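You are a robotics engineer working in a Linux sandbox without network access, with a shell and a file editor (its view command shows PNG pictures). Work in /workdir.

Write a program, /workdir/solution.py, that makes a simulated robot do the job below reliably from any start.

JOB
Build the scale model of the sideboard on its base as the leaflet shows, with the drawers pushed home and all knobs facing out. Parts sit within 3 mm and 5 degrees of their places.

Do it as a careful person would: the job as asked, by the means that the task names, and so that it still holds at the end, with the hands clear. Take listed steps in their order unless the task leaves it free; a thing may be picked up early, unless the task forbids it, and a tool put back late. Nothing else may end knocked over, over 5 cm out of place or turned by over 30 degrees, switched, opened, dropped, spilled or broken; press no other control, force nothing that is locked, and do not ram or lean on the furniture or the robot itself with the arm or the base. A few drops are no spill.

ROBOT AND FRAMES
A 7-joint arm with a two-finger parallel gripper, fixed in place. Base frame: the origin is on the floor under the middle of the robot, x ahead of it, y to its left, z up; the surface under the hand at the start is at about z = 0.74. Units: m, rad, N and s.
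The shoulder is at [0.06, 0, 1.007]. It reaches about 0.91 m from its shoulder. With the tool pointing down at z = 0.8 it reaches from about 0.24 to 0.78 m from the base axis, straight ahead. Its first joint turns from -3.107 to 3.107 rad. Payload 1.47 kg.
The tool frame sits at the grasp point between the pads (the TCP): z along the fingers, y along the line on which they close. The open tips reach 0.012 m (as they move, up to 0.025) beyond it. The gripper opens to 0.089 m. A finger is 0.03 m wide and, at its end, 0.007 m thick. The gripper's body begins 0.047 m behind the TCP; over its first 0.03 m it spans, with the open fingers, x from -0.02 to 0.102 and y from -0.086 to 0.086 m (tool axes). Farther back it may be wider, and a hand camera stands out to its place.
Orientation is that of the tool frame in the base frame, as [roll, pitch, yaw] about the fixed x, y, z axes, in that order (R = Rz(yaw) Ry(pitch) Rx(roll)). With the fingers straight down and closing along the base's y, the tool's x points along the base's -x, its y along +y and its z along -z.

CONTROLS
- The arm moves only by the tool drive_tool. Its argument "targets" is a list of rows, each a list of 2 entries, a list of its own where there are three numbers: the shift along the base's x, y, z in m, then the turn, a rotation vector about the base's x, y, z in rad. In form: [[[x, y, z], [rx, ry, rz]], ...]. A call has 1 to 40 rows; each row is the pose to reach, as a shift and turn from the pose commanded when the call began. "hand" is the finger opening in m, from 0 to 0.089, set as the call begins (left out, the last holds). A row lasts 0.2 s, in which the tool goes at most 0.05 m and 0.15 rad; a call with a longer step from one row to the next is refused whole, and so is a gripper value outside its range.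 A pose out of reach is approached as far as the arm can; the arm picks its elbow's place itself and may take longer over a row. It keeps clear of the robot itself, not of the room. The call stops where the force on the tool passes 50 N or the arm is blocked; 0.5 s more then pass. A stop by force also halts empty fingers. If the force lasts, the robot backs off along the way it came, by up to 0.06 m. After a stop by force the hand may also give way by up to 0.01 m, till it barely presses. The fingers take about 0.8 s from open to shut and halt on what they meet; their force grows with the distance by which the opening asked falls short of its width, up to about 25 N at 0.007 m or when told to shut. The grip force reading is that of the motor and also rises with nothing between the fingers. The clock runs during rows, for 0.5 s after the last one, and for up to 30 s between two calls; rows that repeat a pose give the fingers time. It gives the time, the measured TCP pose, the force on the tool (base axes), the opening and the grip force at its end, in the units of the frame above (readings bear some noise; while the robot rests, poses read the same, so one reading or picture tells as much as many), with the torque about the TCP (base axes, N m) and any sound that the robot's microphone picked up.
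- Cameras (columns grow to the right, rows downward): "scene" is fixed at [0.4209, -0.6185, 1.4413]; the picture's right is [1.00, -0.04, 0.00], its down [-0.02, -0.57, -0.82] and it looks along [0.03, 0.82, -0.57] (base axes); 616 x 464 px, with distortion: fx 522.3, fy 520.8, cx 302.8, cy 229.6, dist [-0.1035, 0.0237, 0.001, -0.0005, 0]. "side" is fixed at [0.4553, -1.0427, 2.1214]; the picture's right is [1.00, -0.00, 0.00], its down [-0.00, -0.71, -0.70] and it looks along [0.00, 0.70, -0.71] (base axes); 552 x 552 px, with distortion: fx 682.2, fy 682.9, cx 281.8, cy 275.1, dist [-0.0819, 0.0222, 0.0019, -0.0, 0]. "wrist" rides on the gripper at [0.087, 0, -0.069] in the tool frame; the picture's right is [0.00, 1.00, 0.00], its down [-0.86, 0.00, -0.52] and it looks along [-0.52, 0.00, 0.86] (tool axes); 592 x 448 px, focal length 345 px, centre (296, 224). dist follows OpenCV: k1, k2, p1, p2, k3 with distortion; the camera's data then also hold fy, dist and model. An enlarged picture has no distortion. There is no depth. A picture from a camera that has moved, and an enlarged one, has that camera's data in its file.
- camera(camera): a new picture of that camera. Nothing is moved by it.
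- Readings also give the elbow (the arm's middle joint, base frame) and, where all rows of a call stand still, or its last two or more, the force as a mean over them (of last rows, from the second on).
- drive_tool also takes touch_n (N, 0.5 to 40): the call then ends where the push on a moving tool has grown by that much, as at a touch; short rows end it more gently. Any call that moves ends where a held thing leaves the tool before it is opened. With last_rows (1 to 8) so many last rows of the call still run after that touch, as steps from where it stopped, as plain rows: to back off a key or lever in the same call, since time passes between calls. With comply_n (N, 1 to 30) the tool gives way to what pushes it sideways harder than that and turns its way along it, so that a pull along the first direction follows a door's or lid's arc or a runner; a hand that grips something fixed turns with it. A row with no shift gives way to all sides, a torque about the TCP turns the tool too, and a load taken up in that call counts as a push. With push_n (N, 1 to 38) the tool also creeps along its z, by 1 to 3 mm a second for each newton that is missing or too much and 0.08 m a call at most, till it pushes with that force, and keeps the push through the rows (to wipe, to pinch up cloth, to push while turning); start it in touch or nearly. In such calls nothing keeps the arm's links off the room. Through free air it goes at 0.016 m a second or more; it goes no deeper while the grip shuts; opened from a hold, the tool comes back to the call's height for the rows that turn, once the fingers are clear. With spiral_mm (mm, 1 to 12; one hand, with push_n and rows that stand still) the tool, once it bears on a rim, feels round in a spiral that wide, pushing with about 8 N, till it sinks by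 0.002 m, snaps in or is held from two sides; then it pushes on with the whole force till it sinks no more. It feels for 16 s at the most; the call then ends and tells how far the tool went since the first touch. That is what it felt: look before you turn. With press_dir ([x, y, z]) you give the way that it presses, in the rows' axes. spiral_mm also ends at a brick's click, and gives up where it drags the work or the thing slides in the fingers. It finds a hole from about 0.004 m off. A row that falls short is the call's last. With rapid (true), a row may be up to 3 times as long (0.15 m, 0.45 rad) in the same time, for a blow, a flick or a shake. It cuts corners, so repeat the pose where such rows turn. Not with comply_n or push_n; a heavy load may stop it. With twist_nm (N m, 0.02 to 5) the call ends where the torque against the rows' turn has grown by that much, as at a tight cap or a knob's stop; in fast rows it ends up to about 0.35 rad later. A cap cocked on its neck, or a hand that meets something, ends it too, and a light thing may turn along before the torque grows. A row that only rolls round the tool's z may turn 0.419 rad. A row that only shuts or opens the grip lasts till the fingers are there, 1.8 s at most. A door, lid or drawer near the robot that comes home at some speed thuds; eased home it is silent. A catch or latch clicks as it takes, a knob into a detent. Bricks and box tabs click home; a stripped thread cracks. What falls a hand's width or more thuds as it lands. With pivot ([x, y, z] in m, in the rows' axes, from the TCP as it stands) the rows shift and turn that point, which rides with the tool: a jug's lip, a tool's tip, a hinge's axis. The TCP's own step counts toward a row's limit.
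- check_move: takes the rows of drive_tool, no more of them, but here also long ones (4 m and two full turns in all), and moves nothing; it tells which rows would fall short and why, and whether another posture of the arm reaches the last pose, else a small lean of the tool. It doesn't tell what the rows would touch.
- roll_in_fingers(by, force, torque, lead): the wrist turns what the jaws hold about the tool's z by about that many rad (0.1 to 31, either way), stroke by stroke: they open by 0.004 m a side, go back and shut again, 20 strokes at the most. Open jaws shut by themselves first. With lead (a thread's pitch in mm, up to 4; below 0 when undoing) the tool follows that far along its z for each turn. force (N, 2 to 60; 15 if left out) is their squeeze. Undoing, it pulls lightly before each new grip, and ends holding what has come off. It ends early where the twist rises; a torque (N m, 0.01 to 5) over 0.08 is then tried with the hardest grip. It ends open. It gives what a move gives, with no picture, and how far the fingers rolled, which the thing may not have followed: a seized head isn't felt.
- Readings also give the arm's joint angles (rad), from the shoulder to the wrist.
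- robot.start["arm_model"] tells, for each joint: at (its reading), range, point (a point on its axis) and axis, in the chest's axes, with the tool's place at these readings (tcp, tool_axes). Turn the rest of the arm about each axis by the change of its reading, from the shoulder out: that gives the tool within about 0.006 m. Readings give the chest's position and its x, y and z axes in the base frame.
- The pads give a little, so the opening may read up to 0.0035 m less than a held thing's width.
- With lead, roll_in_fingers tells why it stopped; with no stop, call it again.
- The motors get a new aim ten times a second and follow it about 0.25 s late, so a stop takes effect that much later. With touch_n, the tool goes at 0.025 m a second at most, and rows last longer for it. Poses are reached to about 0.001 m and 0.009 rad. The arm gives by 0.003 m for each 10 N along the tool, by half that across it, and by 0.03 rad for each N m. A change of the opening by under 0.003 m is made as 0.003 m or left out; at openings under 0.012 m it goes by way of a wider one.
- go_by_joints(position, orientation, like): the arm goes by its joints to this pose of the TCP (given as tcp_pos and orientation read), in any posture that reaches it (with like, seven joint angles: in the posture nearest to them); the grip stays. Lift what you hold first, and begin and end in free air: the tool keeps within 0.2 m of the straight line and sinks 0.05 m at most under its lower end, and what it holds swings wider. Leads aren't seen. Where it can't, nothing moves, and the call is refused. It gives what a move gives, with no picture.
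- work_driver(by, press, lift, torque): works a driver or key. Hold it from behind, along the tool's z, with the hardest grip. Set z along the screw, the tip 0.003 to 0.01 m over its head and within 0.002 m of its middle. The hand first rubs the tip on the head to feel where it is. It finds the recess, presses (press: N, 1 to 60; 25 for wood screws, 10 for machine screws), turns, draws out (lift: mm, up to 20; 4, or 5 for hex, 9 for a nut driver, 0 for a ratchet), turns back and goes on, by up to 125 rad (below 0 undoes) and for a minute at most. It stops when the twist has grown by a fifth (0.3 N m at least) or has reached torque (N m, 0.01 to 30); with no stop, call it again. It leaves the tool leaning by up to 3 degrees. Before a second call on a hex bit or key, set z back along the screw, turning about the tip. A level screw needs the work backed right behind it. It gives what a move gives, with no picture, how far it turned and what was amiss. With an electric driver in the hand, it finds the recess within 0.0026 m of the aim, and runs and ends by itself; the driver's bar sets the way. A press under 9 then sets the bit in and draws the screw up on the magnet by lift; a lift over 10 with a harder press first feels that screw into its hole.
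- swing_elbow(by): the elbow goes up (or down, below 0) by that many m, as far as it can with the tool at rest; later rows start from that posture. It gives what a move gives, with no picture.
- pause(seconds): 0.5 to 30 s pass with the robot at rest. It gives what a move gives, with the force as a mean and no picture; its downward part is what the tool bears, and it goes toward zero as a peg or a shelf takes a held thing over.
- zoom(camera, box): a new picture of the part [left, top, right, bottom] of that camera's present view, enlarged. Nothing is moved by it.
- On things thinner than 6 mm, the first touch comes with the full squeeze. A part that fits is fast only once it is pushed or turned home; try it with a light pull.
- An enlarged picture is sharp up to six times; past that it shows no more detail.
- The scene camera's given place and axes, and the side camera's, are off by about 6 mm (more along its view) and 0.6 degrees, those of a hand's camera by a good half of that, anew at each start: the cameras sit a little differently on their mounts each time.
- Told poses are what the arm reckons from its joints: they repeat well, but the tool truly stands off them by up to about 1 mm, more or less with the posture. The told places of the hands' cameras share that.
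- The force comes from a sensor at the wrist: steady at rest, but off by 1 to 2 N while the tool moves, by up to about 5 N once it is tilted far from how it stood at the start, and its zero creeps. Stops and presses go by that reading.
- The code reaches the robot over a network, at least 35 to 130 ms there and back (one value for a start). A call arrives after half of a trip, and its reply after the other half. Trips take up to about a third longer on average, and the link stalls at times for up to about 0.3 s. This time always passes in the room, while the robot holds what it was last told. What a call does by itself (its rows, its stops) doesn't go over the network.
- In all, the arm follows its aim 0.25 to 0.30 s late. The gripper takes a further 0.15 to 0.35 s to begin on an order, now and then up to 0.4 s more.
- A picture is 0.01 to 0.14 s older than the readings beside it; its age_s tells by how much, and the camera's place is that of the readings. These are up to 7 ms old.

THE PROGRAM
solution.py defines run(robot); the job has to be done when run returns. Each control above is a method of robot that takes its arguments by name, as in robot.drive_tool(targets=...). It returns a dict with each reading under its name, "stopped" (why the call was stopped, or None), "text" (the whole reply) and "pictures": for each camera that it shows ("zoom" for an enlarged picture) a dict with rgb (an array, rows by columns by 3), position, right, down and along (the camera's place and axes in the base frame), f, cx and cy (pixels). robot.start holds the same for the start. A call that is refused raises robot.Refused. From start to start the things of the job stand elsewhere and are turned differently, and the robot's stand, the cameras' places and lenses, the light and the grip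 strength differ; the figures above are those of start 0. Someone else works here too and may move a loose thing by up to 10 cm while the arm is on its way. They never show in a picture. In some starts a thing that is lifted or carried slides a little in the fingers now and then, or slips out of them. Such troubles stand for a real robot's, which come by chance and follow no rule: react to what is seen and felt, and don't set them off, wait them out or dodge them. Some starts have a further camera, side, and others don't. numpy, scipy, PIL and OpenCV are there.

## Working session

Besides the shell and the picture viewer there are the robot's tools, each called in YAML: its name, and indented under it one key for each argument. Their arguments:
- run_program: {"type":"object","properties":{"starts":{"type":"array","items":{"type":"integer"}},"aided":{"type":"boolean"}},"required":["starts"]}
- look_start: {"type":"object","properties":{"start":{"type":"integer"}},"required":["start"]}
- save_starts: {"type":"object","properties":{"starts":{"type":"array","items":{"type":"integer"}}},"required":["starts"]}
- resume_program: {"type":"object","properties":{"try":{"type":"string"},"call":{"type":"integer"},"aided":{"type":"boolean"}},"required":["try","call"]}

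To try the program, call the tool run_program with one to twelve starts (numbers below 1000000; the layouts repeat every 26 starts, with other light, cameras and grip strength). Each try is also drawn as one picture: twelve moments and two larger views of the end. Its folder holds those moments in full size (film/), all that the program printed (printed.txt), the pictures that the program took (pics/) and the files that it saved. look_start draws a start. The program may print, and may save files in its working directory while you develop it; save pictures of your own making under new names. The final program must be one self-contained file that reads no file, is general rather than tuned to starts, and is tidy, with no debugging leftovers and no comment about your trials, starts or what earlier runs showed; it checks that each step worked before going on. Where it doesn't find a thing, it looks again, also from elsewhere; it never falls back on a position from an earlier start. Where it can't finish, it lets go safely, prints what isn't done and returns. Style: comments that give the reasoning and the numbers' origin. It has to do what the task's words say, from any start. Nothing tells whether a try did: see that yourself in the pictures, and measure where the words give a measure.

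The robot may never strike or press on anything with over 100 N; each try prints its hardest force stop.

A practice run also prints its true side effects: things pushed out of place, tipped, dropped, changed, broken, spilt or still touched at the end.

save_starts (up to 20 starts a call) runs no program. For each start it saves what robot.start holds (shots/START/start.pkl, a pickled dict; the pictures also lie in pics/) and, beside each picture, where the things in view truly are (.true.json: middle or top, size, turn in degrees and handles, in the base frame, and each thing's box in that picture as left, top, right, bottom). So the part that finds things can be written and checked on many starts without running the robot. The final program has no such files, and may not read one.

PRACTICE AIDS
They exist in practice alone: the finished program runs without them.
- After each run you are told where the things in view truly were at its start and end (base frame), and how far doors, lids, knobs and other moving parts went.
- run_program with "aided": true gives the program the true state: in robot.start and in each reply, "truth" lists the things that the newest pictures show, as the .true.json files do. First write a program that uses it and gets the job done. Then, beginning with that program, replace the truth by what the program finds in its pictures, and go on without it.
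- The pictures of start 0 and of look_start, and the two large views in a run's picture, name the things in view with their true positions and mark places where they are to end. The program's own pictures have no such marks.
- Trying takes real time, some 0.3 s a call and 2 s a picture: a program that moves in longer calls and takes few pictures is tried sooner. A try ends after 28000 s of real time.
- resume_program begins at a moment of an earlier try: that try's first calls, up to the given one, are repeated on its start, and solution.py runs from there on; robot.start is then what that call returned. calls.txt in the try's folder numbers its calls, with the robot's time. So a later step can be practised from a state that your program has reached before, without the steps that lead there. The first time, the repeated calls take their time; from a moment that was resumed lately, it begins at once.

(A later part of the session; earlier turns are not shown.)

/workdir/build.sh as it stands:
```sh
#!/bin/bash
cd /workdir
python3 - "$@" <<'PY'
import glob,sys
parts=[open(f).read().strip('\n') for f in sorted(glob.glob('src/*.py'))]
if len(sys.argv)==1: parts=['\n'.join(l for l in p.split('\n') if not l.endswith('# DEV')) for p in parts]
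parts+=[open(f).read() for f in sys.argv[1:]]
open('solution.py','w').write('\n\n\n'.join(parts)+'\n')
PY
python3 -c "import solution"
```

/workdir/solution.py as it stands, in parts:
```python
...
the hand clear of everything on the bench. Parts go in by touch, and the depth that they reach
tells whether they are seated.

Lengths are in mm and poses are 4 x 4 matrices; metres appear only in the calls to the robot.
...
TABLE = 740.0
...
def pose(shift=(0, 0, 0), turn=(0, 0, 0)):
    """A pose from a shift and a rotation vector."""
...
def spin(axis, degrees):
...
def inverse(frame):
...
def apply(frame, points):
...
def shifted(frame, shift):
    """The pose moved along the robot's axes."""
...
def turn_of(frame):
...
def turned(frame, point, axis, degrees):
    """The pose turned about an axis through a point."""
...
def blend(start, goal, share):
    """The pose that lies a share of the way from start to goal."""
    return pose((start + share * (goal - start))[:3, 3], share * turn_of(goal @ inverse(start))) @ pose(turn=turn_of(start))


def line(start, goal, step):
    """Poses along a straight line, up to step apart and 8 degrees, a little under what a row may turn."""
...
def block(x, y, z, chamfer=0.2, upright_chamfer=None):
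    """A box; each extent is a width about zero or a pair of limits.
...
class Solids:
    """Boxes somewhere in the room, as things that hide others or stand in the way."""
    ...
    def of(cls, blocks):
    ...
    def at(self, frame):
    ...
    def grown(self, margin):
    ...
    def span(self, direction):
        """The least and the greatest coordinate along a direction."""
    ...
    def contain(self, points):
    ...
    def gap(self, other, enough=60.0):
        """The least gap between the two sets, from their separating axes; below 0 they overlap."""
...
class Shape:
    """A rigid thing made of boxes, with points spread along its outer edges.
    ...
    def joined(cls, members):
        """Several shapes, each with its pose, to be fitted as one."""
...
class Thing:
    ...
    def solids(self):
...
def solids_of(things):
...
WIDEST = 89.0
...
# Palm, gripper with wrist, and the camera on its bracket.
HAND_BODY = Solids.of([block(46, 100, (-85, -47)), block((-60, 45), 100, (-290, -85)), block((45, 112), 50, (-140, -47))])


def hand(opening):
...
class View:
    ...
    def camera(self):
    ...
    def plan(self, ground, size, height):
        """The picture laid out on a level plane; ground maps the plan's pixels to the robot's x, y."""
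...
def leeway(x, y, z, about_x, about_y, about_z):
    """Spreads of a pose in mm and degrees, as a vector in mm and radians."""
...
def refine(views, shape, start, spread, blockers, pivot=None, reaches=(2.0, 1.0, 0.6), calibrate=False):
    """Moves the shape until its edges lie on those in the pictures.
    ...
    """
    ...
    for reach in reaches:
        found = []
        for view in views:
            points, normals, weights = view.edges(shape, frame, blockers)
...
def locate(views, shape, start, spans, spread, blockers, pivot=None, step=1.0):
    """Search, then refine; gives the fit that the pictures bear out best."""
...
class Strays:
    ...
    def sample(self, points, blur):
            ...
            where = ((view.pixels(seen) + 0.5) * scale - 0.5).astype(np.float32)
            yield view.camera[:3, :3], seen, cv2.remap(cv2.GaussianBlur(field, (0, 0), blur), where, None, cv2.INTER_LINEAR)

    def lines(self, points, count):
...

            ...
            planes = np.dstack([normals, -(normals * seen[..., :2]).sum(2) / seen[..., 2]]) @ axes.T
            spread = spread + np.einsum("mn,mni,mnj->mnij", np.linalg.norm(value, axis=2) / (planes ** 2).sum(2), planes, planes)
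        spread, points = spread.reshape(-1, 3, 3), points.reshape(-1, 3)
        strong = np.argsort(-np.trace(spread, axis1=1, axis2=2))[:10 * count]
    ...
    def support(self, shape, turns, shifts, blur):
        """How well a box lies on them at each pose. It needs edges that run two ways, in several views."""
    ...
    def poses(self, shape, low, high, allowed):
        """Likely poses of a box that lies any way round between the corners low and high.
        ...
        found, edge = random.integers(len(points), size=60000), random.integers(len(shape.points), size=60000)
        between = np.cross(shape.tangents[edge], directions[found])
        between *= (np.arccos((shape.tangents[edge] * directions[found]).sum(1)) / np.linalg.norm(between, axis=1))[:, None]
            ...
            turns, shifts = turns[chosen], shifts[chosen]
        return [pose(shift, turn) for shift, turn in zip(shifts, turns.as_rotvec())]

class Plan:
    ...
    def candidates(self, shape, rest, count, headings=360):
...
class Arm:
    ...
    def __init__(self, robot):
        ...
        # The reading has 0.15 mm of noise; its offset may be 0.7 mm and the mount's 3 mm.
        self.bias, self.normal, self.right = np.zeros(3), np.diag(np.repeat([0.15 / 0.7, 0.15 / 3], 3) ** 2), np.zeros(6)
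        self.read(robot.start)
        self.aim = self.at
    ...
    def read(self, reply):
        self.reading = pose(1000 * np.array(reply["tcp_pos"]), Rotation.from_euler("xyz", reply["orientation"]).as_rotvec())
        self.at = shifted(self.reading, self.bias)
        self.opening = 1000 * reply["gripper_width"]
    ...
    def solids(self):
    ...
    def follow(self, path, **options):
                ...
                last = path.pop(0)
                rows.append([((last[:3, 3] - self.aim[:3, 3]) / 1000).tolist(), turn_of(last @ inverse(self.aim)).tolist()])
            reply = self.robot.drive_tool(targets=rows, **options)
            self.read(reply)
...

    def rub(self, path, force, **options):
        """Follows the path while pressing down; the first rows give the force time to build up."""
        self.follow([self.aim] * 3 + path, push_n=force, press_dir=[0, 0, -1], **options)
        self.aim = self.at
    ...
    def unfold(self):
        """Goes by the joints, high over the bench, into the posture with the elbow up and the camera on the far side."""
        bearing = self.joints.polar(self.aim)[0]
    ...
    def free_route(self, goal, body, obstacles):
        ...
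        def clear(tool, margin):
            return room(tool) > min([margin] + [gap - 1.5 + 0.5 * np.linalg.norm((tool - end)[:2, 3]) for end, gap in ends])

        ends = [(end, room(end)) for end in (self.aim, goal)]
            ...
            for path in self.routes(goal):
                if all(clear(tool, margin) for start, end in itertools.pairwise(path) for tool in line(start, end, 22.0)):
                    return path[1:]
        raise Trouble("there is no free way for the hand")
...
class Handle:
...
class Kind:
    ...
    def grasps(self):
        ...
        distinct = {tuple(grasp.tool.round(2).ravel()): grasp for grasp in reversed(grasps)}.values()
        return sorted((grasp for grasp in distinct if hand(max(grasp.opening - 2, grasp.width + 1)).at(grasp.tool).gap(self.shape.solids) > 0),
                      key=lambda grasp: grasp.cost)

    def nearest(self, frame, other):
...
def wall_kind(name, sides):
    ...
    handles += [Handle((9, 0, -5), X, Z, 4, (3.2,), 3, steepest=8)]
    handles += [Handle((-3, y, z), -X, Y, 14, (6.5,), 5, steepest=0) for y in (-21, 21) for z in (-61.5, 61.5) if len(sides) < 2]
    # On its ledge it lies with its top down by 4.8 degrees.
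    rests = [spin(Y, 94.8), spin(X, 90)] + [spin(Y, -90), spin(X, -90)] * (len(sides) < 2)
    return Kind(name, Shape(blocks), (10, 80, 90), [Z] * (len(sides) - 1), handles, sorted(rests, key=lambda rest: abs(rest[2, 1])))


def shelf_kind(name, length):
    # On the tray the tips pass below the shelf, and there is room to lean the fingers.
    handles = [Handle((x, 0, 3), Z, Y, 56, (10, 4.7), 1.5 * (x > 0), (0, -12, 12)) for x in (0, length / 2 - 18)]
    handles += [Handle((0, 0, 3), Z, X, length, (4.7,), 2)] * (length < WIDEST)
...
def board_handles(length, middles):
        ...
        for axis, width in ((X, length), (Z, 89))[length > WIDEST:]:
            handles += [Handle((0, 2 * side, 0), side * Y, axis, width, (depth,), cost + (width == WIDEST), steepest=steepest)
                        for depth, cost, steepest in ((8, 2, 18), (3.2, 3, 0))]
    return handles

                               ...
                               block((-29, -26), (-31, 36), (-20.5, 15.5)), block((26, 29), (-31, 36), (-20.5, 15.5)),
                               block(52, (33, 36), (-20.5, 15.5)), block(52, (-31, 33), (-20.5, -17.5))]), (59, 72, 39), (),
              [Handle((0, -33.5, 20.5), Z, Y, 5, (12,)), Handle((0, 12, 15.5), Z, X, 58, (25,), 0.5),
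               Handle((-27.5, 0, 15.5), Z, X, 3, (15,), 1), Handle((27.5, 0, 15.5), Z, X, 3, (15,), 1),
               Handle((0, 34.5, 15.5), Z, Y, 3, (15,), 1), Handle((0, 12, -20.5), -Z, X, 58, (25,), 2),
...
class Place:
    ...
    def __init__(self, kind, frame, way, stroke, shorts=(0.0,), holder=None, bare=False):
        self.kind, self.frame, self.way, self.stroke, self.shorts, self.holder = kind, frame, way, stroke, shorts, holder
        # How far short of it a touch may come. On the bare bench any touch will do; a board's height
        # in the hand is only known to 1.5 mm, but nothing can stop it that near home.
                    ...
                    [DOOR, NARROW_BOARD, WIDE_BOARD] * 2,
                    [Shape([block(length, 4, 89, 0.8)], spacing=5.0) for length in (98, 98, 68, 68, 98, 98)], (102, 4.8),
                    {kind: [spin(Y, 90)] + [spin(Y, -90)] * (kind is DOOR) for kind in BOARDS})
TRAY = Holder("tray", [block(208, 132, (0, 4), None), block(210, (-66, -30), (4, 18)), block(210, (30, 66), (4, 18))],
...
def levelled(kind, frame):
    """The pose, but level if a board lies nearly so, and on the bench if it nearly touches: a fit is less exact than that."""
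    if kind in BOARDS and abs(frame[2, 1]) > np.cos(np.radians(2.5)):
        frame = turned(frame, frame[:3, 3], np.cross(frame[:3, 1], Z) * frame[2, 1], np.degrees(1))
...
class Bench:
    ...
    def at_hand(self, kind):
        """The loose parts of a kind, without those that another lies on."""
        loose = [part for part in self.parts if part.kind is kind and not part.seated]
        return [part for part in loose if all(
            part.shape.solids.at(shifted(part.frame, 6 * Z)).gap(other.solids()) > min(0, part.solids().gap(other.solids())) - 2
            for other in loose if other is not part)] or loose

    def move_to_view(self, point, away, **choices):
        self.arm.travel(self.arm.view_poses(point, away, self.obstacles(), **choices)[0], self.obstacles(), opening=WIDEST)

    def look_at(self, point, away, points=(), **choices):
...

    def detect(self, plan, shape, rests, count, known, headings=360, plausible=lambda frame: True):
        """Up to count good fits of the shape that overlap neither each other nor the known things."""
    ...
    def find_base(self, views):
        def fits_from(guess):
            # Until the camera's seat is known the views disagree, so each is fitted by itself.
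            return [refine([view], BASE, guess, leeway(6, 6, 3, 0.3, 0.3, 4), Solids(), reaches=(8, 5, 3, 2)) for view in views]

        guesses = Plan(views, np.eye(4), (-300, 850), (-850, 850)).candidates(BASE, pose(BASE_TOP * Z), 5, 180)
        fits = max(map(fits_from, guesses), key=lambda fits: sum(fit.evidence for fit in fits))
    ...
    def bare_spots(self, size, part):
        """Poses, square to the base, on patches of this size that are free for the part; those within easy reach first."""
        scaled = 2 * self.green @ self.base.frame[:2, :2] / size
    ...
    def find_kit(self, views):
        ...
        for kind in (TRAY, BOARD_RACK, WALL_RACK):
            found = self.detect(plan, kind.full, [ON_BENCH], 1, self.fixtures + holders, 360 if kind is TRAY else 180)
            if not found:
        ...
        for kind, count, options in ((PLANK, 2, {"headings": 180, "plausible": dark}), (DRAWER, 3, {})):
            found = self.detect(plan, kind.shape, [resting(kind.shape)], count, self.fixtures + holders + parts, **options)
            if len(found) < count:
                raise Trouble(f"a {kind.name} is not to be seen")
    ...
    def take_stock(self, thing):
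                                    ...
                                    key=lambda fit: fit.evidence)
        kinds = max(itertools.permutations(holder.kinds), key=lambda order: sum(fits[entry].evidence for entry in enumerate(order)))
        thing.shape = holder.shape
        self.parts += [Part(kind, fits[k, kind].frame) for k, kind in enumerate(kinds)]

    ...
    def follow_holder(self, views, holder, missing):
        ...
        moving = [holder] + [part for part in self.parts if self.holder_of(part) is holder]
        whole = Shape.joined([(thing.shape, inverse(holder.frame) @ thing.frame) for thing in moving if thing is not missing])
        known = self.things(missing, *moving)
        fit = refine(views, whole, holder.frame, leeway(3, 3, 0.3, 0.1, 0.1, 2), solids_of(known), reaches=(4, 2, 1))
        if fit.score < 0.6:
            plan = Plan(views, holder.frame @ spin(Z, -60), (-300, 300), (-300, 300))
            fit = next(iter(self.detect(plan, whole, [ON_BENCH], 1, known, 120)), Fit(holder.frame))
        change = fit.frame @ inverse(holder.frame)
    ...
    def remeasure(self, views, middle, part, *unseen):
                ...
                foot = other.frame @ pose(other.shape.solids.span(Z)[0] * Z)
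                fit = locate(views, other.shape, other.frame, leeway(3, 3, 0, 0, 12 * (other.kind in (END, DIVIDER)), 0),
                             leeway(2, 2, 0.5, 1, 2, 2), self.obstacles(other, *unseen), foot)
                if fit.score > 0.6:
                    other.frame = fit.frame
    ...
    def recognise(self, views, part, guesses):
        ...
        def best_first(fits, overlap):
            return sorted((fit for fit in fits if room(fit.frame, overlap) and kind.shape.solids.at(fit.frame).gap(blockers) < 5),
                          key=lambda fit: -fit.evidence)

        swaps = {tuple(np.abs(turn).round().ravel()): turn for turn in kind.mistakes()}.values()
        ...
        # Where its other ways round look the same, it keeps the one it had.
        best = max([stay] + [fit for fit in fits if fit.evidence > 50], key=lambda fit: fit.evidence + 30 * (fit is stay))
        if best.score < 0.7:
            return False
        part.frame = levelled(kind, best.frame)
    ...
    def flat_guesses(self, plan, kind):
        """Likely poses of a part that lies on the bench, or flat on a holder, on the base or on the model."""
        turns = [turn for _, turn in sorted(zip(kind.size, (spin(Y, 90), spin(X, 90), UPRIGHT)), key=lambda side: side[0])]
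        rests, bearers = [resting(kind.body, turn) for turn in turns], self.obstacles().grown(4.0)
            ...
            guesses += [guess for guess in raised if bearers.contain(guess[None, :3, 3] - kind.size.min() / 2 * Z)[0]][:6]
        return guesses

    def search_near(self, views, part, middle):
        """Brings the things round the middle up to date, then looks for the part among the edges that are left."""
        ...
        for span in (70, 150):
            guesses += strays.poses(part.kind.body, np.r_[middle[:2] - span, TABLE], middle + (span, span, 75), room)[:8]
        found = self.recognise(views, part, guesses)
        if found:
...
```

```bash
cd /workdir; sed -n 371,730p src/f_job.py
```

```text
        arm, views, along = self.arm, [], np.abs(place.way @ place.frame[:3, :3])
        arm.go(arm.joints.within_reach(shifted(arm.aim, 30 * Z)), hand=max(arm.opening, 50.0) / 1000)
        for rolls in (None, (135, -135), (-135, 135)):
            if rolls:
                self.bench.move_to_view(place.frame[:3, 3], 260, rolls=(*rolls, 90, -90, 0), slants=(31, 15))
            views += self.look_round(part, place, place.frame)[0]
            fit = locate(views, part.shape, place.frame, leeway(*(2 + 11 * along), 0, 1.2, 0), leeway(*(1 + along), 1, 1, 1),
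                         self.bench.obstacles(part), place.frame)
            print(f"  seated: {apply(inverse(place.frame), fit.frame[:3, 3]).round(1)} {angle_between(fit.frame, place.frame):.1f} {fit.score:.2f}/{fit.shown:.0f} proud {place.proud(fit.frame, part.shape.points).max():.1f}")  # DEV
            if fit.score > 0.7 and fit.shown > 45 and not part.strayed:
                break
        other = self.other_way(views, part, fit)[1]
        if other:
            part.frame = other.frame
            raise Trouble(f"the {part.kind.name} is the wrong way round")
        if fit.score < 0.6 or not place.holds(fit.frame):
            raise Trouble(f"the {part.kind.name} is not in its place")
        part.frame = fit.frame

    # ------------------------------------------------------------------------ handling

    def raise_board(self, part, raising):
        """Clamps the edge of a lying board and swings it up."""
        arm, start = self.arm, raising.start
        arm.grip(raising.opening)
        if arm.go(shifted(start, 20 * way_out(start))) or arm.feel(start) > 1.5:
            raise Trouble(f"the fingers met something on their way to the {part.kind.name}")
        arm.grip(0.0)
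        if arm.go(raising.end, 5.0):
            raise Trouble(f"the {part.kind.name} cannot be raised")
        part.frame = raising.frame

    def straddle(self, tool):
        """Brings the fingers, from above, round a board that is as wide as they open; gives the pose they reach.

        One finger goes down beside its edge first and pushes it along by 2 mm. That puts the other
        edge just where the second finger comes down, which its chamfer then lets pass.
        """
        arm, side, down = self.arm, tool[:3, 1], tool[:3, 2]
        ahead = shifted(rolled(tool, 1, -5), 3 * side)
        arm.go(shifted(ahead, -10 * down))
        tool = shifted(tool, (1.6 - arm.feel(shifted(ahead, 2 * down), 3.0)) * down - 2 * side)
        arm.follow(line(arm.aim, rolled(tool, 1, -5), 1.5) + [rolled(tool, 1, angle) for angle in (-5, -4, -3, -2, -1, 0, 0)])
        return tool

    def pick(self, part, grasp, place):
        """Takes the part and lifts it free; from inside the place, it is drawn out the way it went in."""
        arm = self.arm
        tool = part.frame @ grasp.tool
        there = distance(arm.aim, tool) < 1
        stopped = not there and arm.go(shifted(tool, (grasp.depth + 5) * way_out(tool)))
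        if grasp.width == WIDEST and not stopped:
            tool, there = self.straddle(tool), True
        floor = fingers(grasp.width + 5).at(shifted(tool, -2.5 * Z)).gap(self.bench.obstacles()) < 0
        if floor and grasp.depth < 6 and not stopped:
            # The tips ride over a thin edge's chamfer unless they are pressed down beside it.
            arm.grip(min(grasp.width + 5, WIDEST))
            arm.feel(shifted(tool, -4 * Z), 3.0)
            arm.rub([arm.aim] * 3, 11.0)
        elif stopped or not there and arm.feel(tool) > 1.0:
            raise Trouble(f"the fingers met something on their way to the {part.kind.name}")
        arm.grip(grasp.squeeze)
        self.part, self.grasp, self.held, start = part, grasp, inverse(grasp.closed), arm.aim
        if not self.holding():
            self.release(part.frame)
            raise Trouble(f"the fingers did not close on the {part.kind.name}")
        if place.contains(part.frame):
            stuck = arm.feel(shifted(tool, -(place.stroke + 5) * place.way), 8.0)
        else:
            holder = self.bench.holder_of(part)
            self.origin = Place(part.kind, part.frame, -Z, 18, holder=holder, bare=not holder)
            stuck = arm.go(shifted(tool, 20 * Z), 10.0)
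        arm.aim = arm.at
        if stuck or not self.holding():
            # It may have slid till the pads met a thinner spot; then it is lowered before they open.
            if self.loaded() and not stuck:
                arm.feel(start)
            self.release(arm.at @ self.held if stuck else part.frame)
            raise Trouble(f"the {part.kind.name} did not come along")

    def drag(self, part, tool, end):
        """Slides the part over the bench under the fingertips, whose rubber grips better than the bench."""
        arm = self.arm
        arm.go(shifted(tool, 6 * Z))
        arm.feel(shifted(tool, -3 * Z), 4.0)
        held = inverse(part.frame) @ arm.aim
        arm.rub([shifted(frame, (part.frame - frame)[2, 3] * Z) @ held for frame in line(part.frame, end, 5.0)], 6.0)
        part.frame = end
        part.frame = toppled(part)
        arm.go(shifted(arm.aim, 25 * Z))

    def slide_in(self, way, length, slack, force, tries):
        """Feels along the way by a length, giving way to chamfers; gives whether less than the slack is left."""
        arm, unloaded = self.arm, self.arm.force
        goal = shifted(arm.aim, length * way)
        for _ in range(tries):
            left = arm.feel(goal, force)
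            print(f"  left {left - slack:.1f} short {((arm.force - unloaded) @ self.bench.base.frame[:3, :3]).round(1)}")  # DEV
            if left < slack:
                return True
            # Pressed 2 mm further, about 5 N, a chamfer pushes towards the opening.
            stop = arm.aim
            arm.follow([shifted(stop, min(left, 2.0) * way)] * 2)
            push = arm.force - unloaded
            aside = push - (push @ way) * way
            print(f"  left {left - slack:.1f} push {(push @ self.bench.base.frame[:3, :3]).round(1)}")  # DEV
            if np.linalg.norm(aside) < 0.4 and -push @ way > 1.5:
                break
            nudge = 0.5 * aside / max(np.linalg.norm(aside), 0.7)
            goal = shifted(goal, nudge)
            arm.go(shifted(stop, nudge - way) if -push @ way > 1.0 else shifted(arm.aim, nudge))
        return False

    def insert(self, place, short):
        """From 3 mm before the place's stroke, goes in till the part is short of home by so much; gives whether it got there."""
        arm, length, unloaded = self.arm, 3 + place.stroke - short, self.arm.force
        if place.stroke > 40:
            # A part that lands on a corner turns in the fingers at about 3 N and drags the loose wall's top
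            # aside; after 6 mm of that the shelf falls. So the first 3.5 mm are a gentle move of their own.
            if not self.slide_in(place.way, 6.5, 0.3, 2.5, 3) or (unloaded - arm.force) @ place.way > 1.3:
                return False
            length -= 6.5
        # The walls would tip if a drawer were pushed far beyond home.
        beyond = 0.0 if short else 2.0 if place.lift.any() else 3.5
        return self.slide_in(place.way, length + beyond, place.slack + beyond, 5.0, 4)

    def put(self, place, goal):
        """Brings the held part along the place's way, by touch, and lets it go."""
        arm, part, obstacles = self.arm, self.part, self.bench.obstacles(self.part)

        def before(shift, gap):
            return shifted(shift @ goal @ inverse(self.held), place.lift - (place.stroke + gap) * place.way)

        def let_go_at():
            effort, short = self.planner.effort_at(place, goal @ inverse(self.held), self.grasp, obstacles)
            if effort == np.inf:
                raise Trouble(f"the {part.kind.name} has slid too far in the fingers")
            return short

        let_go_at()
        arm.travel(before(np.eye(4), 25), obstacles, part.shape.solids.at(self.held))
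        start, short = before(self.look_in_hand(place), 4), let_go_at()
        # The clearances are 0.4 mm a side, so tries 0.7 mm apart cannot pass over the opening.
        across = [0.7 * axis for axis in goal[:3, :3].T if abs(axis @ place.way) < 0.5]
        leading = goal[:3, :3].T @ place.way * part.kind.size / 2
        for offset in np.dot([(0, 0), *sorted(itertools.product(range(-3, 4), repeat=2), key=np.linalg.norm)[:25]], across):
            for _ in range(3):
                if arm.go(start, rest=4):
                    raise Trouble(f"the {part.kind.name} touched something")
                start, short = before(self.look_in_hand(place), 4), let_go_at()
                if distance(start, arm.at) < 2.0 and angle_between(start, arm.at) < 0.4:
                    break
            # Any turn brings a new error with it. So what is left of one stays, and the leading face is aimed.
            miss = apply(start @ self.held, leading) - apply(arm.at @ self.held, leading)
            start = shifted(arm.aim, (arm.at - arm.aim)[:3, 3] + miss) if angle_between(start, arm.at) < 0.7 else start
            arm.go(shifted(start, place.way + offset))
            if self.insert(place, short):
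                self.release(goal if place.cost else shifted(goal, -short * place.way))
                return
        raise Trouble(f"the {part.kind.name} does not go in")

    def release(self, frame):
        arm = self.arm
        arm.grip(np.clip(arm.opening + 5, self.grasp.release, WIDEST))
        if self.grasp.width == WIDEST:
            # It stays wedged in the open fingers. Rolling the outer one down past the rack's rim gives it 1 mm of play.
            side = max((-1, 1), key=lambda side: fingers(WIDEST).at(shifted(rolled(arm.aim, side, 11), 4 * Z)).gap(self.bench.obstacles(self.part)))
            arm.follow([rolled(arm.aim, side, angle) for angle in (*range(12), 11)], touch_n=10.0)
        self.part.frame, self.part = frame, None
        arm.go(shifted(arm.aim, (self.grasp.depth + 6) * way_out(arm.aim)), 15.0)

    def carry_out(self, step, place):
        """Does a step on the way to the place."""
        part = step.part
        tool, planner = part.frame @ step.tool, self.planner
        # The way of raising is worked out anew, for the pose that has just been measured.
        raising = step.raising and planner.raising(part, step.grasp, self.bench.obstacles(part))[1]
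        if isinstance(step, Drag):
            self.drag(part, tool, step.end)
            return
        if step.raising:
            if not raising:
                return
            self.raise_board(part, raising)
        self.pick(part, step.grasp, place)
        self.put(step.place, step.goal)

    def push_home(self, part, place):
        """Pushes the part where it stands proudest, with shut fingertips; gives whether it felt home."""
        arm, kind = self.arm, part.kind
        # A drawer is pushed by its knob, with the step in the finger's back below it.
        # The others are pushed on top: in the middle, or at an end that is up.
        points = [(0, -46, -10.5)] if kind is DRAWER else [kind.size * (x, 0, 0.5) for x in (0, -0.35, 0.35)]
        proud = place.proud(part.frame, points)
        point = points[proud.argmax() if np.ptp(proud) > 2 else 0]
        back = -(proud.max() + 6) * place.way
        with supposing(part, place.frame):
            home = self.planner.press_on(part, apply(place.frame, point), place.way, [pose(back / 2), pose(back)])
        if home is None:
            raise Trouble(f"the fingers cannot get at the {kind.name}")
        arm.travel(shifted(home, back), self.bench.obstacles(), opening=0.0)
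        unloaded = arm.force
        left = arm.feel(shifted(home, 2 * place.way), 4.0) - 2
        touched = left > -2 or (unloaded - arm.force) @ place.way > 1.5
        print(f"  pushed {left:.1f} {touched}")  # DEV
        for aside in (1.5, -1.5, 3, -3) if kind is DRAWER else ():
            if 1.5 < left < 8:
                # Its body has 2 mm of play, so its front can catch on a wall's edge. The tips take it aside.
                goal = shifted(home, aside * place.frame[:3, 0])
                arm.go(shifted(arm.aim, 1.2 * place.way))
                arm.go(shifted(goal, (1.2 - left) * place.way), 0.7)
                left = arm.feel(shifted(goal, 2 * place.way), 4.0) - 2
                print(f"  aside {aside} {left:.1f}")  # DEV
        if left > 1.5 and kind is PLANK:
            # It rests on the tenons. Turns 1 mm apart cannot pass over their 1.2 mm chamfers.
            arm.rub([shifted(arm.aim, spin(Z, 360 * radius)[:3, 0] * radius) for radius in np.linspace(0.5, 3.5, 36)], 5.0)
            left = (home - arm.at)[:3, 3] @ place.way
            print(f"  rubbed {left:.1f}")  # DEV
        arm.go(shifted(home, back), 15.0)
        return touched and left < 1.5

    def seat(self, part, place):
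        """Sees that a part at its place is home, and pushes it if it is not."""
        def proud():
            return place.proud(part.frame, part.shape.points).max()

        for _ in range(3):
            felt_home = proud() > 1.0 and self.push_home(part, place)
            self.look_at_seat(part, place)
            # The pictures tell the depth to about 1.5 mm; a touch is surer.
            if proud() < (4.0 if felt_home else 2.2):
                part.frame, part.seated = place.frame, True
                return
        raise Trouble(f"the {part.kind.name} does not go home")

    def set_down(self, place=None):
        """Gets the held part out of the hand; gives whether it now stands at a known spot.

        Given the place that it is bound for, a spot is chosen from which it can get there.
        """
        arm, part = self.arm, self.part
        stuck = place and place.contains(arm.at @ self.held) and arm.feel(shifted(arm.aim, -place.way * place.stroke), 8.0) > 5
        if not stuck:
            # From another spot the next try is not the same as the one that failed.
            stage = place and self.holding() and self.planner.way_down(part, self.grasp, self.held, place)
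            for spot, goal in filter(None, (stage, (self.origin, self.origin.frame))):
                with contextlib.suppress(Trouble):
                    if self.holding():
                        self.put(spot, goal)
                        return True
            # It goes in nowhere, so it is lowered onto whatever is at the spot that it came from.
            # If it is not held as it was, it may hang lower by as much as the grasp was deep.
            hanging = pose(self.grasp.depth * Z * (not self.holding())) @ self.held
            with contextlib.suppress(Trouble):
                if self.loaded():
                    arm.travel(shifted(self.origin.frame @ self.grasp.tool, 50 * Z), self.bench.obstacles(part),
                               part.shape.solids.at(self.held) + part.shape.solids.at(hanging))
            if self.loaded():
                arm.feel(shifted(arm.aim, (TABLE - 3 - part.shape.solids.at(arm.aim @ self.held).span(Z)[0]) * Z))
        if self.loaded():
            self.release(arm.at @ self.held)
        return False

    def recover(self, part, place):
        """Frees the hand and finds out where the part is now."""
        arm = self.arm
        if self.loaded() and self.set_down(place):
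            return
        spot = (arm.at @ self.held if self.part else part.frame)[:3, 3]
        self.part = None
        arm.go(arm.joints.within_reach(shifted(arm.aim, 40 * way_out(arm.aim))), 15.0)
        self.bench.find_again(part, spot)
        if not self.bench.review():
            raise Trouble("a part that was seated has gone")

    def choose(self, place):
        """The next step towards filling the place. Parts that have strayed come first: they may lean on their fellows."""
        way_in = sum((place.kind.body.solids.at(shifted(place.frame, -share * place.stroke * place.way)) for share in (0, 1)), Solids())
        in_the_way = [part for part in self.bench.parts if not part.seated and part.solids().gap(way_in) < -2]
        parts = [part for part in self.bench.at_hand(place.kind) if in_the_way in ([], [part])]
        for group in [[part] for part in parts if part.strayed] + [[part for part in parts if not part.strayed]]:
            step = group and self.planner.next_step(group, place)
            if step:
                return step
        return None

    def fill(self, place):
        """Brings a part home to the place, and begins anew from wherever a mishap leaves it."""
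        part = max(self.bench.at_hand(place.kind), key=lambda part: place.holds(part.frame))
        tried_seating, troubles = False, []
        stuck = f"no {place.kind.name} can be taken so that it goes in its place"
        for _ in range(20):
            try:
                inside = place.holds(part.frame)
                tried_seating = inside and not tried_seating
                if tried_seating:
                    self.seat(part, place)
                    self.planner.tried.clear()
                    return
                step = self.planner.next_step([part], place) if inside else self.choose(place)
                if not step:
                    raise Trouble(stuck)
                part = step.part
                self.planner.tried.append(part.frame @ step.tool)
                if self.come_over(step):
                    self.carry_out(step, place)
            except Trouble as trouble:
                print(f"Trying again: {trouble}.")
                troubles.append(str(trouble))
                self.recover(part, place)
                if troubles.count(stuck) > 1 or troubles.count(troubles[-1]) > 4:
                    raise
        raise Trouble(f"the {place.kind.name} could not be brought home")

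    def unfilled(self, steps):
        """The places of these steps that have no part yet."""
        places = [place.at(self.bench.base.frame) for step in steps for place in step]
        return [place for place in places if not any(part.seated and place.holds(part.frame) for part in self.bench.parts)]

    def build(self):
        """Does the steps in their order, and reviews the model after each."""
        for count in range(1, len(STEPS) + 1):
            # The order within a step is free, and taking the other parts may free one that has fallen among them.
            for _ in range(3):
                for place in self.unfilled(STEPS[:count]):
                    try:
                        self.fill(place)
                    except Trouble as trouble:
                        print(f"Leaving this place for now: {trouble}.")
                self.bench.review()
                if not self.unfilled(STEPS[:count]):
                    break
            else:
                raise Trouble(f"step {count + 1} of the leaflet cannot be finished")


def run(robot):
    arm = Arm(robot)
    bench = Bench(arm)
    builder = Builder(arm, bench)
    try:
        arm.unfold()
        bench.survey()
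        builder.build()
    except (Trouble, robot.Refused) as trouble:
        missing = [place.kind.name for place in builder.unfilled(STEPS)] if bench.base else ["all parts"]
        print(f"Stopped: {trouble}. Not in place: {', '.join(missing)}.")
        with contextlib.suppress(Trouble, robot.Refused):
            if builder.loaded():
                builder.set_down()
    else:
        print("The sideboard is built.")
    with contextlib.suppress(Trouble, robot.Refused):
        arm.rise(TABLE + 300)
```

```bash
cd /workdir; ./build.sh; cp solution.py /tmp/sol_v10.py; cat > /tmp/e.py <<'EOF'
from dev.ed import *
# ---- a
sub(A,'''    return pose((start + share * (goal - start))[:3, 3], share * turn_of(goal @ inverse(start))) @ pose(turn=turn_of(start))
''','''    point = (start + share * (goal - start))[:3, 3]
    return pose(point, share * turn_of(goal @ inverse(start))) @ pose(turn=turn_of(start))
''')
sub(A,'''HAND_BODY = Solids.of([block(46, 100, (-85, -47)), block((-60, 45), 100, (-290, -85)), block((45, 112), 50, (-140, -47))])''',
'''HAND_BODY = Solids.of([block(46, 100, (-85, -47)), block((-60, 45), 100, (-290, -85)),
                       block((45, 112), 50, (-140, -47))])''')
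sub(A,'''tells whether they are seated.
''','''tells whether they are seated. The fixed cameras, once aligned with what the hand camera has
found, add views from the side.

The whole model is looked over after each step of the leaflet. A part that has slipped, fallen
or been moved is searched for, and is regripped on a rack or on the bench until it can go in.
''')
# ---- b
sub(B,'''            yield view.camera[:3, :3], seen, cv2.remap(cv2.GaussianBlur(field, (0, 0), blur), where, None, cv2.INTER_LINEAR)
''','''            blurred = cv2.GaussianBlur(field, (0, 0), blur)
            yield view.camera[:3, :3], seen, cv2.remap(blurred, where, None, cv2.INTER_LINEAR)
''')
sub(B,'''            spread = spread + np.einsum("mn,mni,mnj->mnij", np.linalg.norm(value, axis=2) / (planes ** 2).sum(2), planes, planes)
''','''            weights = np.linalg.norm(value, axis=2) / (planes ** 2).sum(2)
            spread = spread + np.einsum("mn,mni,mnj->mnij", weights, planes, planes)
''')
between(B,'''        between = np.cross(shape.tangents[edge], directions[found])''','''        return [pose(shift, turn) for shift, turn in zip(shifts, turns.as_rotvec())]''',
'''        tangents, directions = shape.tangents[edge], directions[found]
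        between = np.cross(tangents, directions)
        between *= (np.arccos((tangents * directions).sum(1)) / np.linalg.norm(between, axis=1))[:, None]
        about_line = directions * random.uniform(0, 2 * np.pi, (len(found), 1))
        turns = Rotation.from_rotvec(about_line) * Rotation.from_rotvec(between)
        shifts = points[found] - turns.apply(shape.points[edge])
        for keep, brood, blur, step in ((1500, 1, 2.0, 0), (300, 20, 1.6, 5), (100, 60, 1.2, 4),
                                        (40, 100, 0.8, 3), (40, 100, 0.6, 1.5)):
            parents = np.repeat(np.arange(len(shifts)), brood)
            # Steps come in all sizes, and the first child of each parent is its copy.
            size = step * random.uniform(size=(len(parents), 1)) * (np.arange(len(parents)) % brood > 0)[:, None]
            turns = turns[parents] * Rotation.from_rotvec(size * random.normal(0, 0.025, (len(parents), 3)))
            shifts = shifts[parents] + size * random.normal(size=(len(parents), 3))
            scores = np.concatenate([self.support(shape, turns[k:k + 6000], shifts[k:k + 6000], blur)
                                     for k in range(0, len(shifts), 6000)]).reshape(-1, brood)
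            fittest, chosen = brood * np.arange(len(scores)) + scores.argmax(1), []
            for k in fittest[np.argsort(-scores.max(1))]:
                crowd = (np.linalg.norm(shifts[chosen] - shifts[k], axis=1) < 8).sum()
                if crowd <= keep // 100 and allowed(pose(shifts[k], turns[int(k)].as_rotvec())):
                    chosen.append(k)
                    if len(chosen) == keep:
                        break
            if not chosen:
                return []
            turns, shifts = turns[chosen], shifts[chosen]
''')
# ---- c
sub(C,'''        self.bias, self.normal, self.right = np.zeros(3), np.diag(np.repeat([0.15 / 0.7, 0.15 / 3], 3) ** 2), np.zeros(6)
''','''        self.normal, self.right = np.diag(np.repeat([0.15 / 0.7, 0.15 / 3], 3) ** 2), np.zeros(6)
        self.bias = np.zeros(3)
''')
sub(C,'''        self.reading = pose(1000 * np.array(reply["tcp_pos"]), Rotation.from_euler("xyz", reply["orientation"]).as_rotvec())
''','''        turn = Rotation.from_euler("xyz", reply["orientation"]).as_rotvec()
        self.reading = pose(1000 * np.array(reply["tcp_pos"]), turn)
''')
sub(C,'''                rows.append([((last[:3, 3] - self.aim[:3, 3]) / 1000).tolist(), turn_of(last @ inverse(self.aim)).tolist()])
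''','''                rows.append([((last - self.aim)[:3, 3] / 1000).tolist(), turn_of(last @ inverse(self.aim)).tolist()])
''')
sub(C,'''"""Goes by the joints, high over the bench, into the posture with the elbow up and the camera on the far side."""''',
'''"""Goes by the joints, high over the bench, into the posture with the elbow up and the camera far out."""''')
sub(C,'''            return room(tool) > min([margin] + [gap - 1.5 + 0.5 * np.linalg.norm((tool - end)[:2, 3]) for end, gap in ends])
''','''            near_ends = [gap - 1.5 + 0.5 * np.linalg.norm((tool - end)[:2, 3]) for end, gap in ends]
            return room(tool) > min(margin, *near_ends)
''')
sub(C,'''                if all(clear(tool, margin) for start, end in itertools.pairwise(path) for tool in line(start, end, 22.0)):
''','''                if all(clear(tool, margin) for leg in itertools.pairwise(path) for tool in line(*leg, 22.0)):
''')
sub(C,'''def rub(self, path, force, **options):''','''def rub(self, path, force):''')
sub(C,'''press_dir=[0, 0, -1], **options)''','''press_dir=[0, 0, -1])''')
# ---- d
sub(D,'''        return sorted((grasp for grasp in distinct if hand(max(grasp.opening - 2, grasp.width + 1)).at(grasp.tool).gap(self.shape.solids) > 0),
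                      key=lambda grasp: grasp.cost)
''','''        free = [grasp for grasp in distinct
                if hand(max(grasp.opening - 2, grasp.width + 1)).at(grasp.tool).gap(self.shape.solids) > 0]
        return sorted(free, key=lambda grasp: grasp.cost)
''')
sub(D,'''    handles += [Handle((-3, y, z), -X, Y, 14, (6.5,), 5, steepest=0) for y in (-21, 21) for z in (-61.5, 61.5) if len(sides) < 2]
    # On its ledge it lies with its top down by 4.8 degrees.
    rests = [spin(Y, 94.8), spin(X, 90)] + [spin(Y, -90), spin(X, -90)] * (len(sides) < 2)
    return Kind(name, Shape(blocks), (10, 80, 90), [Z] * (len(sides) - 1), handles, sorted(rests, key=lambda rest: abs(rest[2, 1])))
''','''    # On its ledge it lies with its top down by 4.8 degrees.
    rests = [spin(Y, 94.8), spin(X, 90)]
    if len(sides) == 1:
        handles += [Handle((-3, y, z), -X, Y, 14, (6.5,), 5, steepest=0) for y in (-21, 21) for z in (-61.5, 61.5)]
        rests += [spin(Y, -90), spin(X, -90)]
    rests.sort(key=lambda rest: abs(rest[2, 1]))
    return Kind(name, Shape(blocks), (10, 80, 90), [Z] * (len(sides) - 1), handles, rests)
''')
sub(D,'''            handles += [Handle((0, 2 * side, 0), side * Y, axis, width, (depth,), cost + (width == WIDEST), steepest=steepest)
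                        for depth, cost, steepest in ((8, 2, 18), (3.2, 3, 0))]
''','''            for depth, cost, steepest in ((8, 2, 18), (3.2, 3, 0)):
                handles.append(Handle((0, 2 * side, 0), side * Y, axis, width, (depth,), cost + (width == WIDEST),
                                      steepest=steepest))
''')
sub(D,'''                               block(52, (33, 36), (-20.5, 15.5)), block(52, (-31, 33), (-20.5, -17.5))]), (59, 72, 39), (),
''','''                               block(52, (33, 36), (-20.5, 15.5)), block(52, (-31, 33), (-20.5, -17.5))]),
              (59, 72, 39), (),
''')
sub(D,'''        self.kind, self.frame, self.way, self.stroke, self.shorts, self.holder = kind, frame, way, stroke, shorts, holder
''','''        self.kind, self.frame, self.way, self.stroke = kind, frame, way, stroke
        self.shorts, self.holder = shorts, holder
''')
sub(D,'''                    [Shape([block(length, 4, 89, 0.8)], spacing=5.0) for length in (98, 98, 68, 68, 98, 98)], (102, 4.8),
                    {kind''','''                    [Shape([block(length, 4, 89, 0.8)], spacing=5.0) for length in (98, 98, 68, 68, 98, 98)],
                    (102, 4.8), {kind''')
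# ---- e
sub(E_,'''    """The pose, but level if a board lies nearly so, and on the bench if it nearly touches: a fit is less exact than that."""
''','''    """The pose, made level if a board lies nearly so, and set on the bench if it nearly touches it."""
''')
sub(E_,'''        loose = [part for part in self.parts if part.kind is kind and not part.seated]
        return [part for part in loose if all(
            part.shape.solids.at(shifted(part.frame, 6 * Z)).gap(other.solids()) > min(0, part.solids().gap(other.solids())) - 2
            for other in loose if other is not part)] or loose
''','''        def clear_of(part, other):
            lifted = part.shape.solids.at(shifted(part.frame, 6 * Z))
            return other is part or lifted.gap(other.solids()) > min(0, part.solids().gap(other.solids())) - 2

        loose = [part for part in self.parts if part.kind is kind and not part.seated]
        return [part for part in loose if all(clear_of(part, other) for other in loose)] or loose
''')
sub(E_,'''        self.arm.travel(self.arm.view_poses(point, away, self.obstacles(), **choices)[0], self.obstacles(), opening=WIDEST)
''','''        obstacles = self.obstacles()
        self.arm.travel(self.arm.view_poses(point, away, obstacles, **choices)[0], obstacles, opening=WIDEST)
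''')
sub(E_,'''            return [refine([view], BASE, guess, leeway(6, 6, 3, 0.3, 0.3, 4), Solids(), reaches=(8, 5, 3, 2)) for view in views]
''','''            return [refine([view], BASE, guess, leeway(6, 6, 3, 0.3, 0.3, 4), Solids(), reaches=(8, 5, 3, 2))
                    for view in views]
''')
sub(E_,'''"""Poses, square to the base, on patches of this size that are free for the part; those within easy reach first."""''',
'''"""Poses, square to the base, on patches of this size that are free for the part; the handiest first."""''')
sub(E_,'''            found = self.detect(plan, kind.shape, [resting(kind.shape)], count, self.fixtures + holders + parts, **options)
''','''            found = self.detect(plan, kind.shape, resting(kind.shape), count, self.fixtures + holders + parts, **options)
''')
sub(E_,'''        kinds = max(itertools.permutations(holder.kinds), key=lambda order: sum(fits[entry].evidence for entry in enumerate(order)))
''','''        kinds = max(itertools.permutations(holder.kinds),
                    key=lambda order: sum(fits[entry].evidence for entry in enumerate(order)))
''')
sub(E_,'''        whole = Shape.joined([(thing.shape, inverse(holder.frame) @ thing.frame) for thing in moving if thing is not missing])
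''','''        whole = Shape.joined([(thing.shape, inverse(holder.frame) @ thing.frame)
                              for thing in moving if thing is not missing])
''')
sub(E_,'''                fit = locate(views, other.shape, other.frame, leeway(3, 3, 0, 0, 12 * (other.kind in (END, DIVIDER)), 0),
                             leeway(2, 2, 0.5, 1, 2, 2), self.obstacles(other, *unseen), foot)
''','''                spans = leeway(3, 3, 0, 0, 12 * (other.kind in (END, DIVIDER)), 0)
                fit = locate(views, other.shape, other.frame, spans, leeway(2, 2, 0.5, 1, 2, 2),
                             self.obstacles(other, *unseen), foot)
''')
sub(E_,'''            return sorted((fit for fit in fits if room(fit.frame, overlap) and kind.shape.solids.at(fit.frame).gap(blockers) < 5),
                          key=lambda fit: -fit.evidence)
''','''            borne = [fit for fit in fits if kind.shape.solids.at(fit.frame).gap(blockers) < 5]
            return sorted((fit for fit in borne if room(fit.frame, overlap)), key=lambda fit: -fit.evidence)
''')
sub(E_,'''        best = max([stay] + [fit for fit in fits if fit.evidence > 50], key=lambda fit: fit.evidence + 30 * (fit is stay))
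''','''        best = max([stay] + [fit for fit in fits if fit.evidence > 50],
                   key=lambda fit: fit.evidence + 30 * (fit is stay))
''')
between(E_,'''        turns = [turn for _, turn in sorted(zip(kind.size''','''        return guesses

    def search_near''','''        thinnest_first = sorted(zip(kind.size, (spin(Y, 90), spin(X, 90), UPRIGHT)), key=lambda side: side[0])
        rests = [resting(kind.body, turn) for _, turn in thinnest_first[:1 if kind is PLANK else 3]]
        guesses = [guess for rest in rests for guess in plan.candidates(kind.body, rest, 10, 180)]
        bearers, underside = self.obstacles().grown(4.0), -kind.size.min() / 2 * Z
        for thing in [self.base, *self.holders[:1], *[part for part in self.parts if part.seated][:1]]:
            raised = plan.candidates(kind.body, shifted(rests[0], (thing.solids().span(Z)[1] - TABLE) * Z), 25, 180)
            guesses += [guess for guess in raised if bearers.contain(guess[None, :3, 3] + underside)[0]][:6]
''')
sub(E_,'''            guesses += strays.poses(part.kind.body, np.r_[middle[:2] - span, TABLE], middle + (span, span, 75), room)[:8]
''','''            low, high = np.r_[middle[:2] - span, TABLE], middle + (span, span, 75)
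            guesses += strays.poses(part.kind.body, low, high, room)[:8]
''')
between(E_,'''    def detect(self, plan, shape, rests''','''        found = []
        for fit in sorted(fits''','''    def detect(self, plan, shape, rest, count, known, headings=360, plausible=lambda frame: True):
        """Up to count good fits of the shape that overlap neither each other nor the known things."""
        blockers, spread = solids_of(known), leeway(6, 6, 0.7, 0.3, 0.3, 4)
        fits = []
        for guess in plan.candidates(shape, rest, 3 + 2 * count, headings):
            # From above, a drawer looks much the same whichever way it is turned.
            for turn in (0, 90, 180, 270) if shape is DRAWER.shape else (0,):
                start = turned(guess, guess[:3, 3], Z, turn)
                fits.append(refine(plan.views, shape, start, spread, blockers, reaches=(6, 3, 2)))
''')
sub(E_,'''self.detect(plan, kind.full, [ON_BENCH], 1''','''self.detect(plan, kind.full, ON_BENCH, 1''')
sub(E_,'''self.detect(plan, whole, [ON_BENCH], 1''','''self.detect(plan, whole, ON_BENCH, 1''')
sub(E_,'''            found = self.detect(plan, kind.shape, resting(kind.shape), count, self.fixtures + holders + parts, **options)
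''','''            known = self.fixtures + holders + parts
            found = self.detect(plan, kind.shape, resting(kind.shape), count, known, **options)
''')
EOF
PYTHONPATH=. python3 /tmp/e.py && ./build.sh; grep -n "detect(" -r src dev/*.py; for f in src/*.py; do awk 'length>120 && !/# DEV$/ {print FILENAME":"NR": "$0}' $f; done
```

```text
src/e_bench.py:86:    def detect(self, plan, shape, rest, count, known, headings=360, plausible=lambda frame: True):
src/e_bench.py:188:            found = self.detect(plan, kind.full, ON_BENCH, 1, self.fixtures + holders, 360 if kind is TRAY else 180)
src/e_bench.py:199:            found = self.detect(plan, kind.shape, resting(kind.shape), count, known, **options)
src/e_bench.py:288:            fit = next(iter(self.detect(plan, whole, ON_BENCH, 1, known, 120)), Fit(holder.frame))
dev/t12.py:21:    print([(ps(f.frame),round(f.score,2)) for f in b.detect(plan,h.full,[ON_BENCH],1,[b.base],360)])
src/f_job.py:35:         self.start = turned(shifted(frame @ grasp.tool, (grasp.depth - under) * up + gap / 2 * normal), edge, axis, swing)
src/f_job.py:78:         visits = sum(np.exp(-(distance(tool, other) / 30) ** 2 - (angle_between(tool, other) / 20) ** 2) for other in self.tried)
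src/f_job.py:82:         """0 if the hand is free to come to this pose along the way and to leave it upwards; it grows as room gets short."""
src/f_job.py:155:             for along, face in itertools.product((0, 50 - x, x - 50) if x > y else (0,), (0, 180)[:1 + (part.kind is DOOR)]):
src/f_job.py:172:         patch, turns = ((390, 70), [0]) if kind is PLANK else ([0.8 * np.linalg.norm(kind.size) + 15] * 2, range(0, 360, 45))
src/f_job.py:194:             costs = [stage.cost + self.effort_at(stage, goal @ inverse(held), grasp, obstacles)[0] for stage, goal in options]
src/f_job.py:203:         free = part.shape.solids.at(shifted(toppled(part), shift)).gap(others) > 0 and self.bench.inside(end[:3, 3]) > 25
src/f_job.py:208:                 tool = self.press_on(part, part.frame[:3, 3] + ahead, -Z, [pose(share * shift) for share in (0.25, 0.5, 0.75, 1)])
src/f_job.py:215:         ways, best, limit = [(self.bench.base.frame @ spin(Z, angle))[:3, 0] for angle in range(-90, 270, 45)], None, 20.0
src/f_job.py:229:         for lean, turn, axis in itertools.product((0, -15, 15, -30, 30, -45, 45), (0, 90, 180, 270, 45, 135, 225, 315), (X, Y)):
src/f_job.py:296:                 moved = locate([view], guide, place.frame, leeway(10, 10, 0, 0, 0, 4), leeway(2, 2, 0.3, 0.03, 0.03, 1), blockers)
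src/f_job.py:306:         What tells its ways round apart may have been hidden while it lay. Chance gives a wrong way up to 10 more evidence.
src/f_job.py:326:         # Flat between the pads, it can only slide along them and turn about their normal; pinched at a slant, it may skew.
src/f_job.py:362:                                leeway(2, 2, 0.4 * slack, 0.5 * slack, 0.5 * slack, 1.5), self.bench.obstacles(part), step=grid)
src/f_job.py:377:             fit = locate(views, part.shape, place.frame, leeway(*(2 + 11 * along), 0, 1.2, 0), leeway(*(1 + along), 1, 1, 1),
src/f_job.py:413:         arm.follow(line(arm.aim, rolled(tool, 1, -5), 1.5) + [rolled(tool, 1, angle) for angle in (-5, -4, -3, -2, -1, 0, 0)])
src/f_job.py:485:         """From 3 mm before the place's stroke, goes in till the part is short of home by so much; gives whether it got there."""
src/f_job.py:516:         for offset in np.dot([(0, 0), *sorted(itertools.product(range(-3, 4), repeat=2), key=np.linalg.norm)[:25]], across):
src/f_job.py:537:             side = max((-1, 1), key=lambda side: fingers(WIDEST).at(shifted(rolled(arm.aim, side, 11), 4 * Z)).gap(self.bench.obstacles(self.part)))
src/f_job.py:586:             arm.rub([shifted(arm.aim, spin(Z, 360 * radius)[:3, 0] * radius) for radius in np.linspace(0.5, 3.5, 36)], 5.0)
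src/f_job.py:612:         stuck = place and place.contains(arm.at @ self.held) and arm.feel(shifted(arm.aim, -place.way * place.stroke), 8.0) > 5
src/f_job.py:647:         """The next step towards filling the place. Parts that have strayed come first: they may lean on their fellows."""
src/f_job.py:648:         way_in = sum((place.kind.body.solids.at(shifted(place.frame, -share * place.stroke * place.way)) for share in (0, 1)), Solids())
src/f_job.py:688:         return [place for place in places if not any(part.seated and place.holds(part.frame) for part in self.bench.parts)]
```

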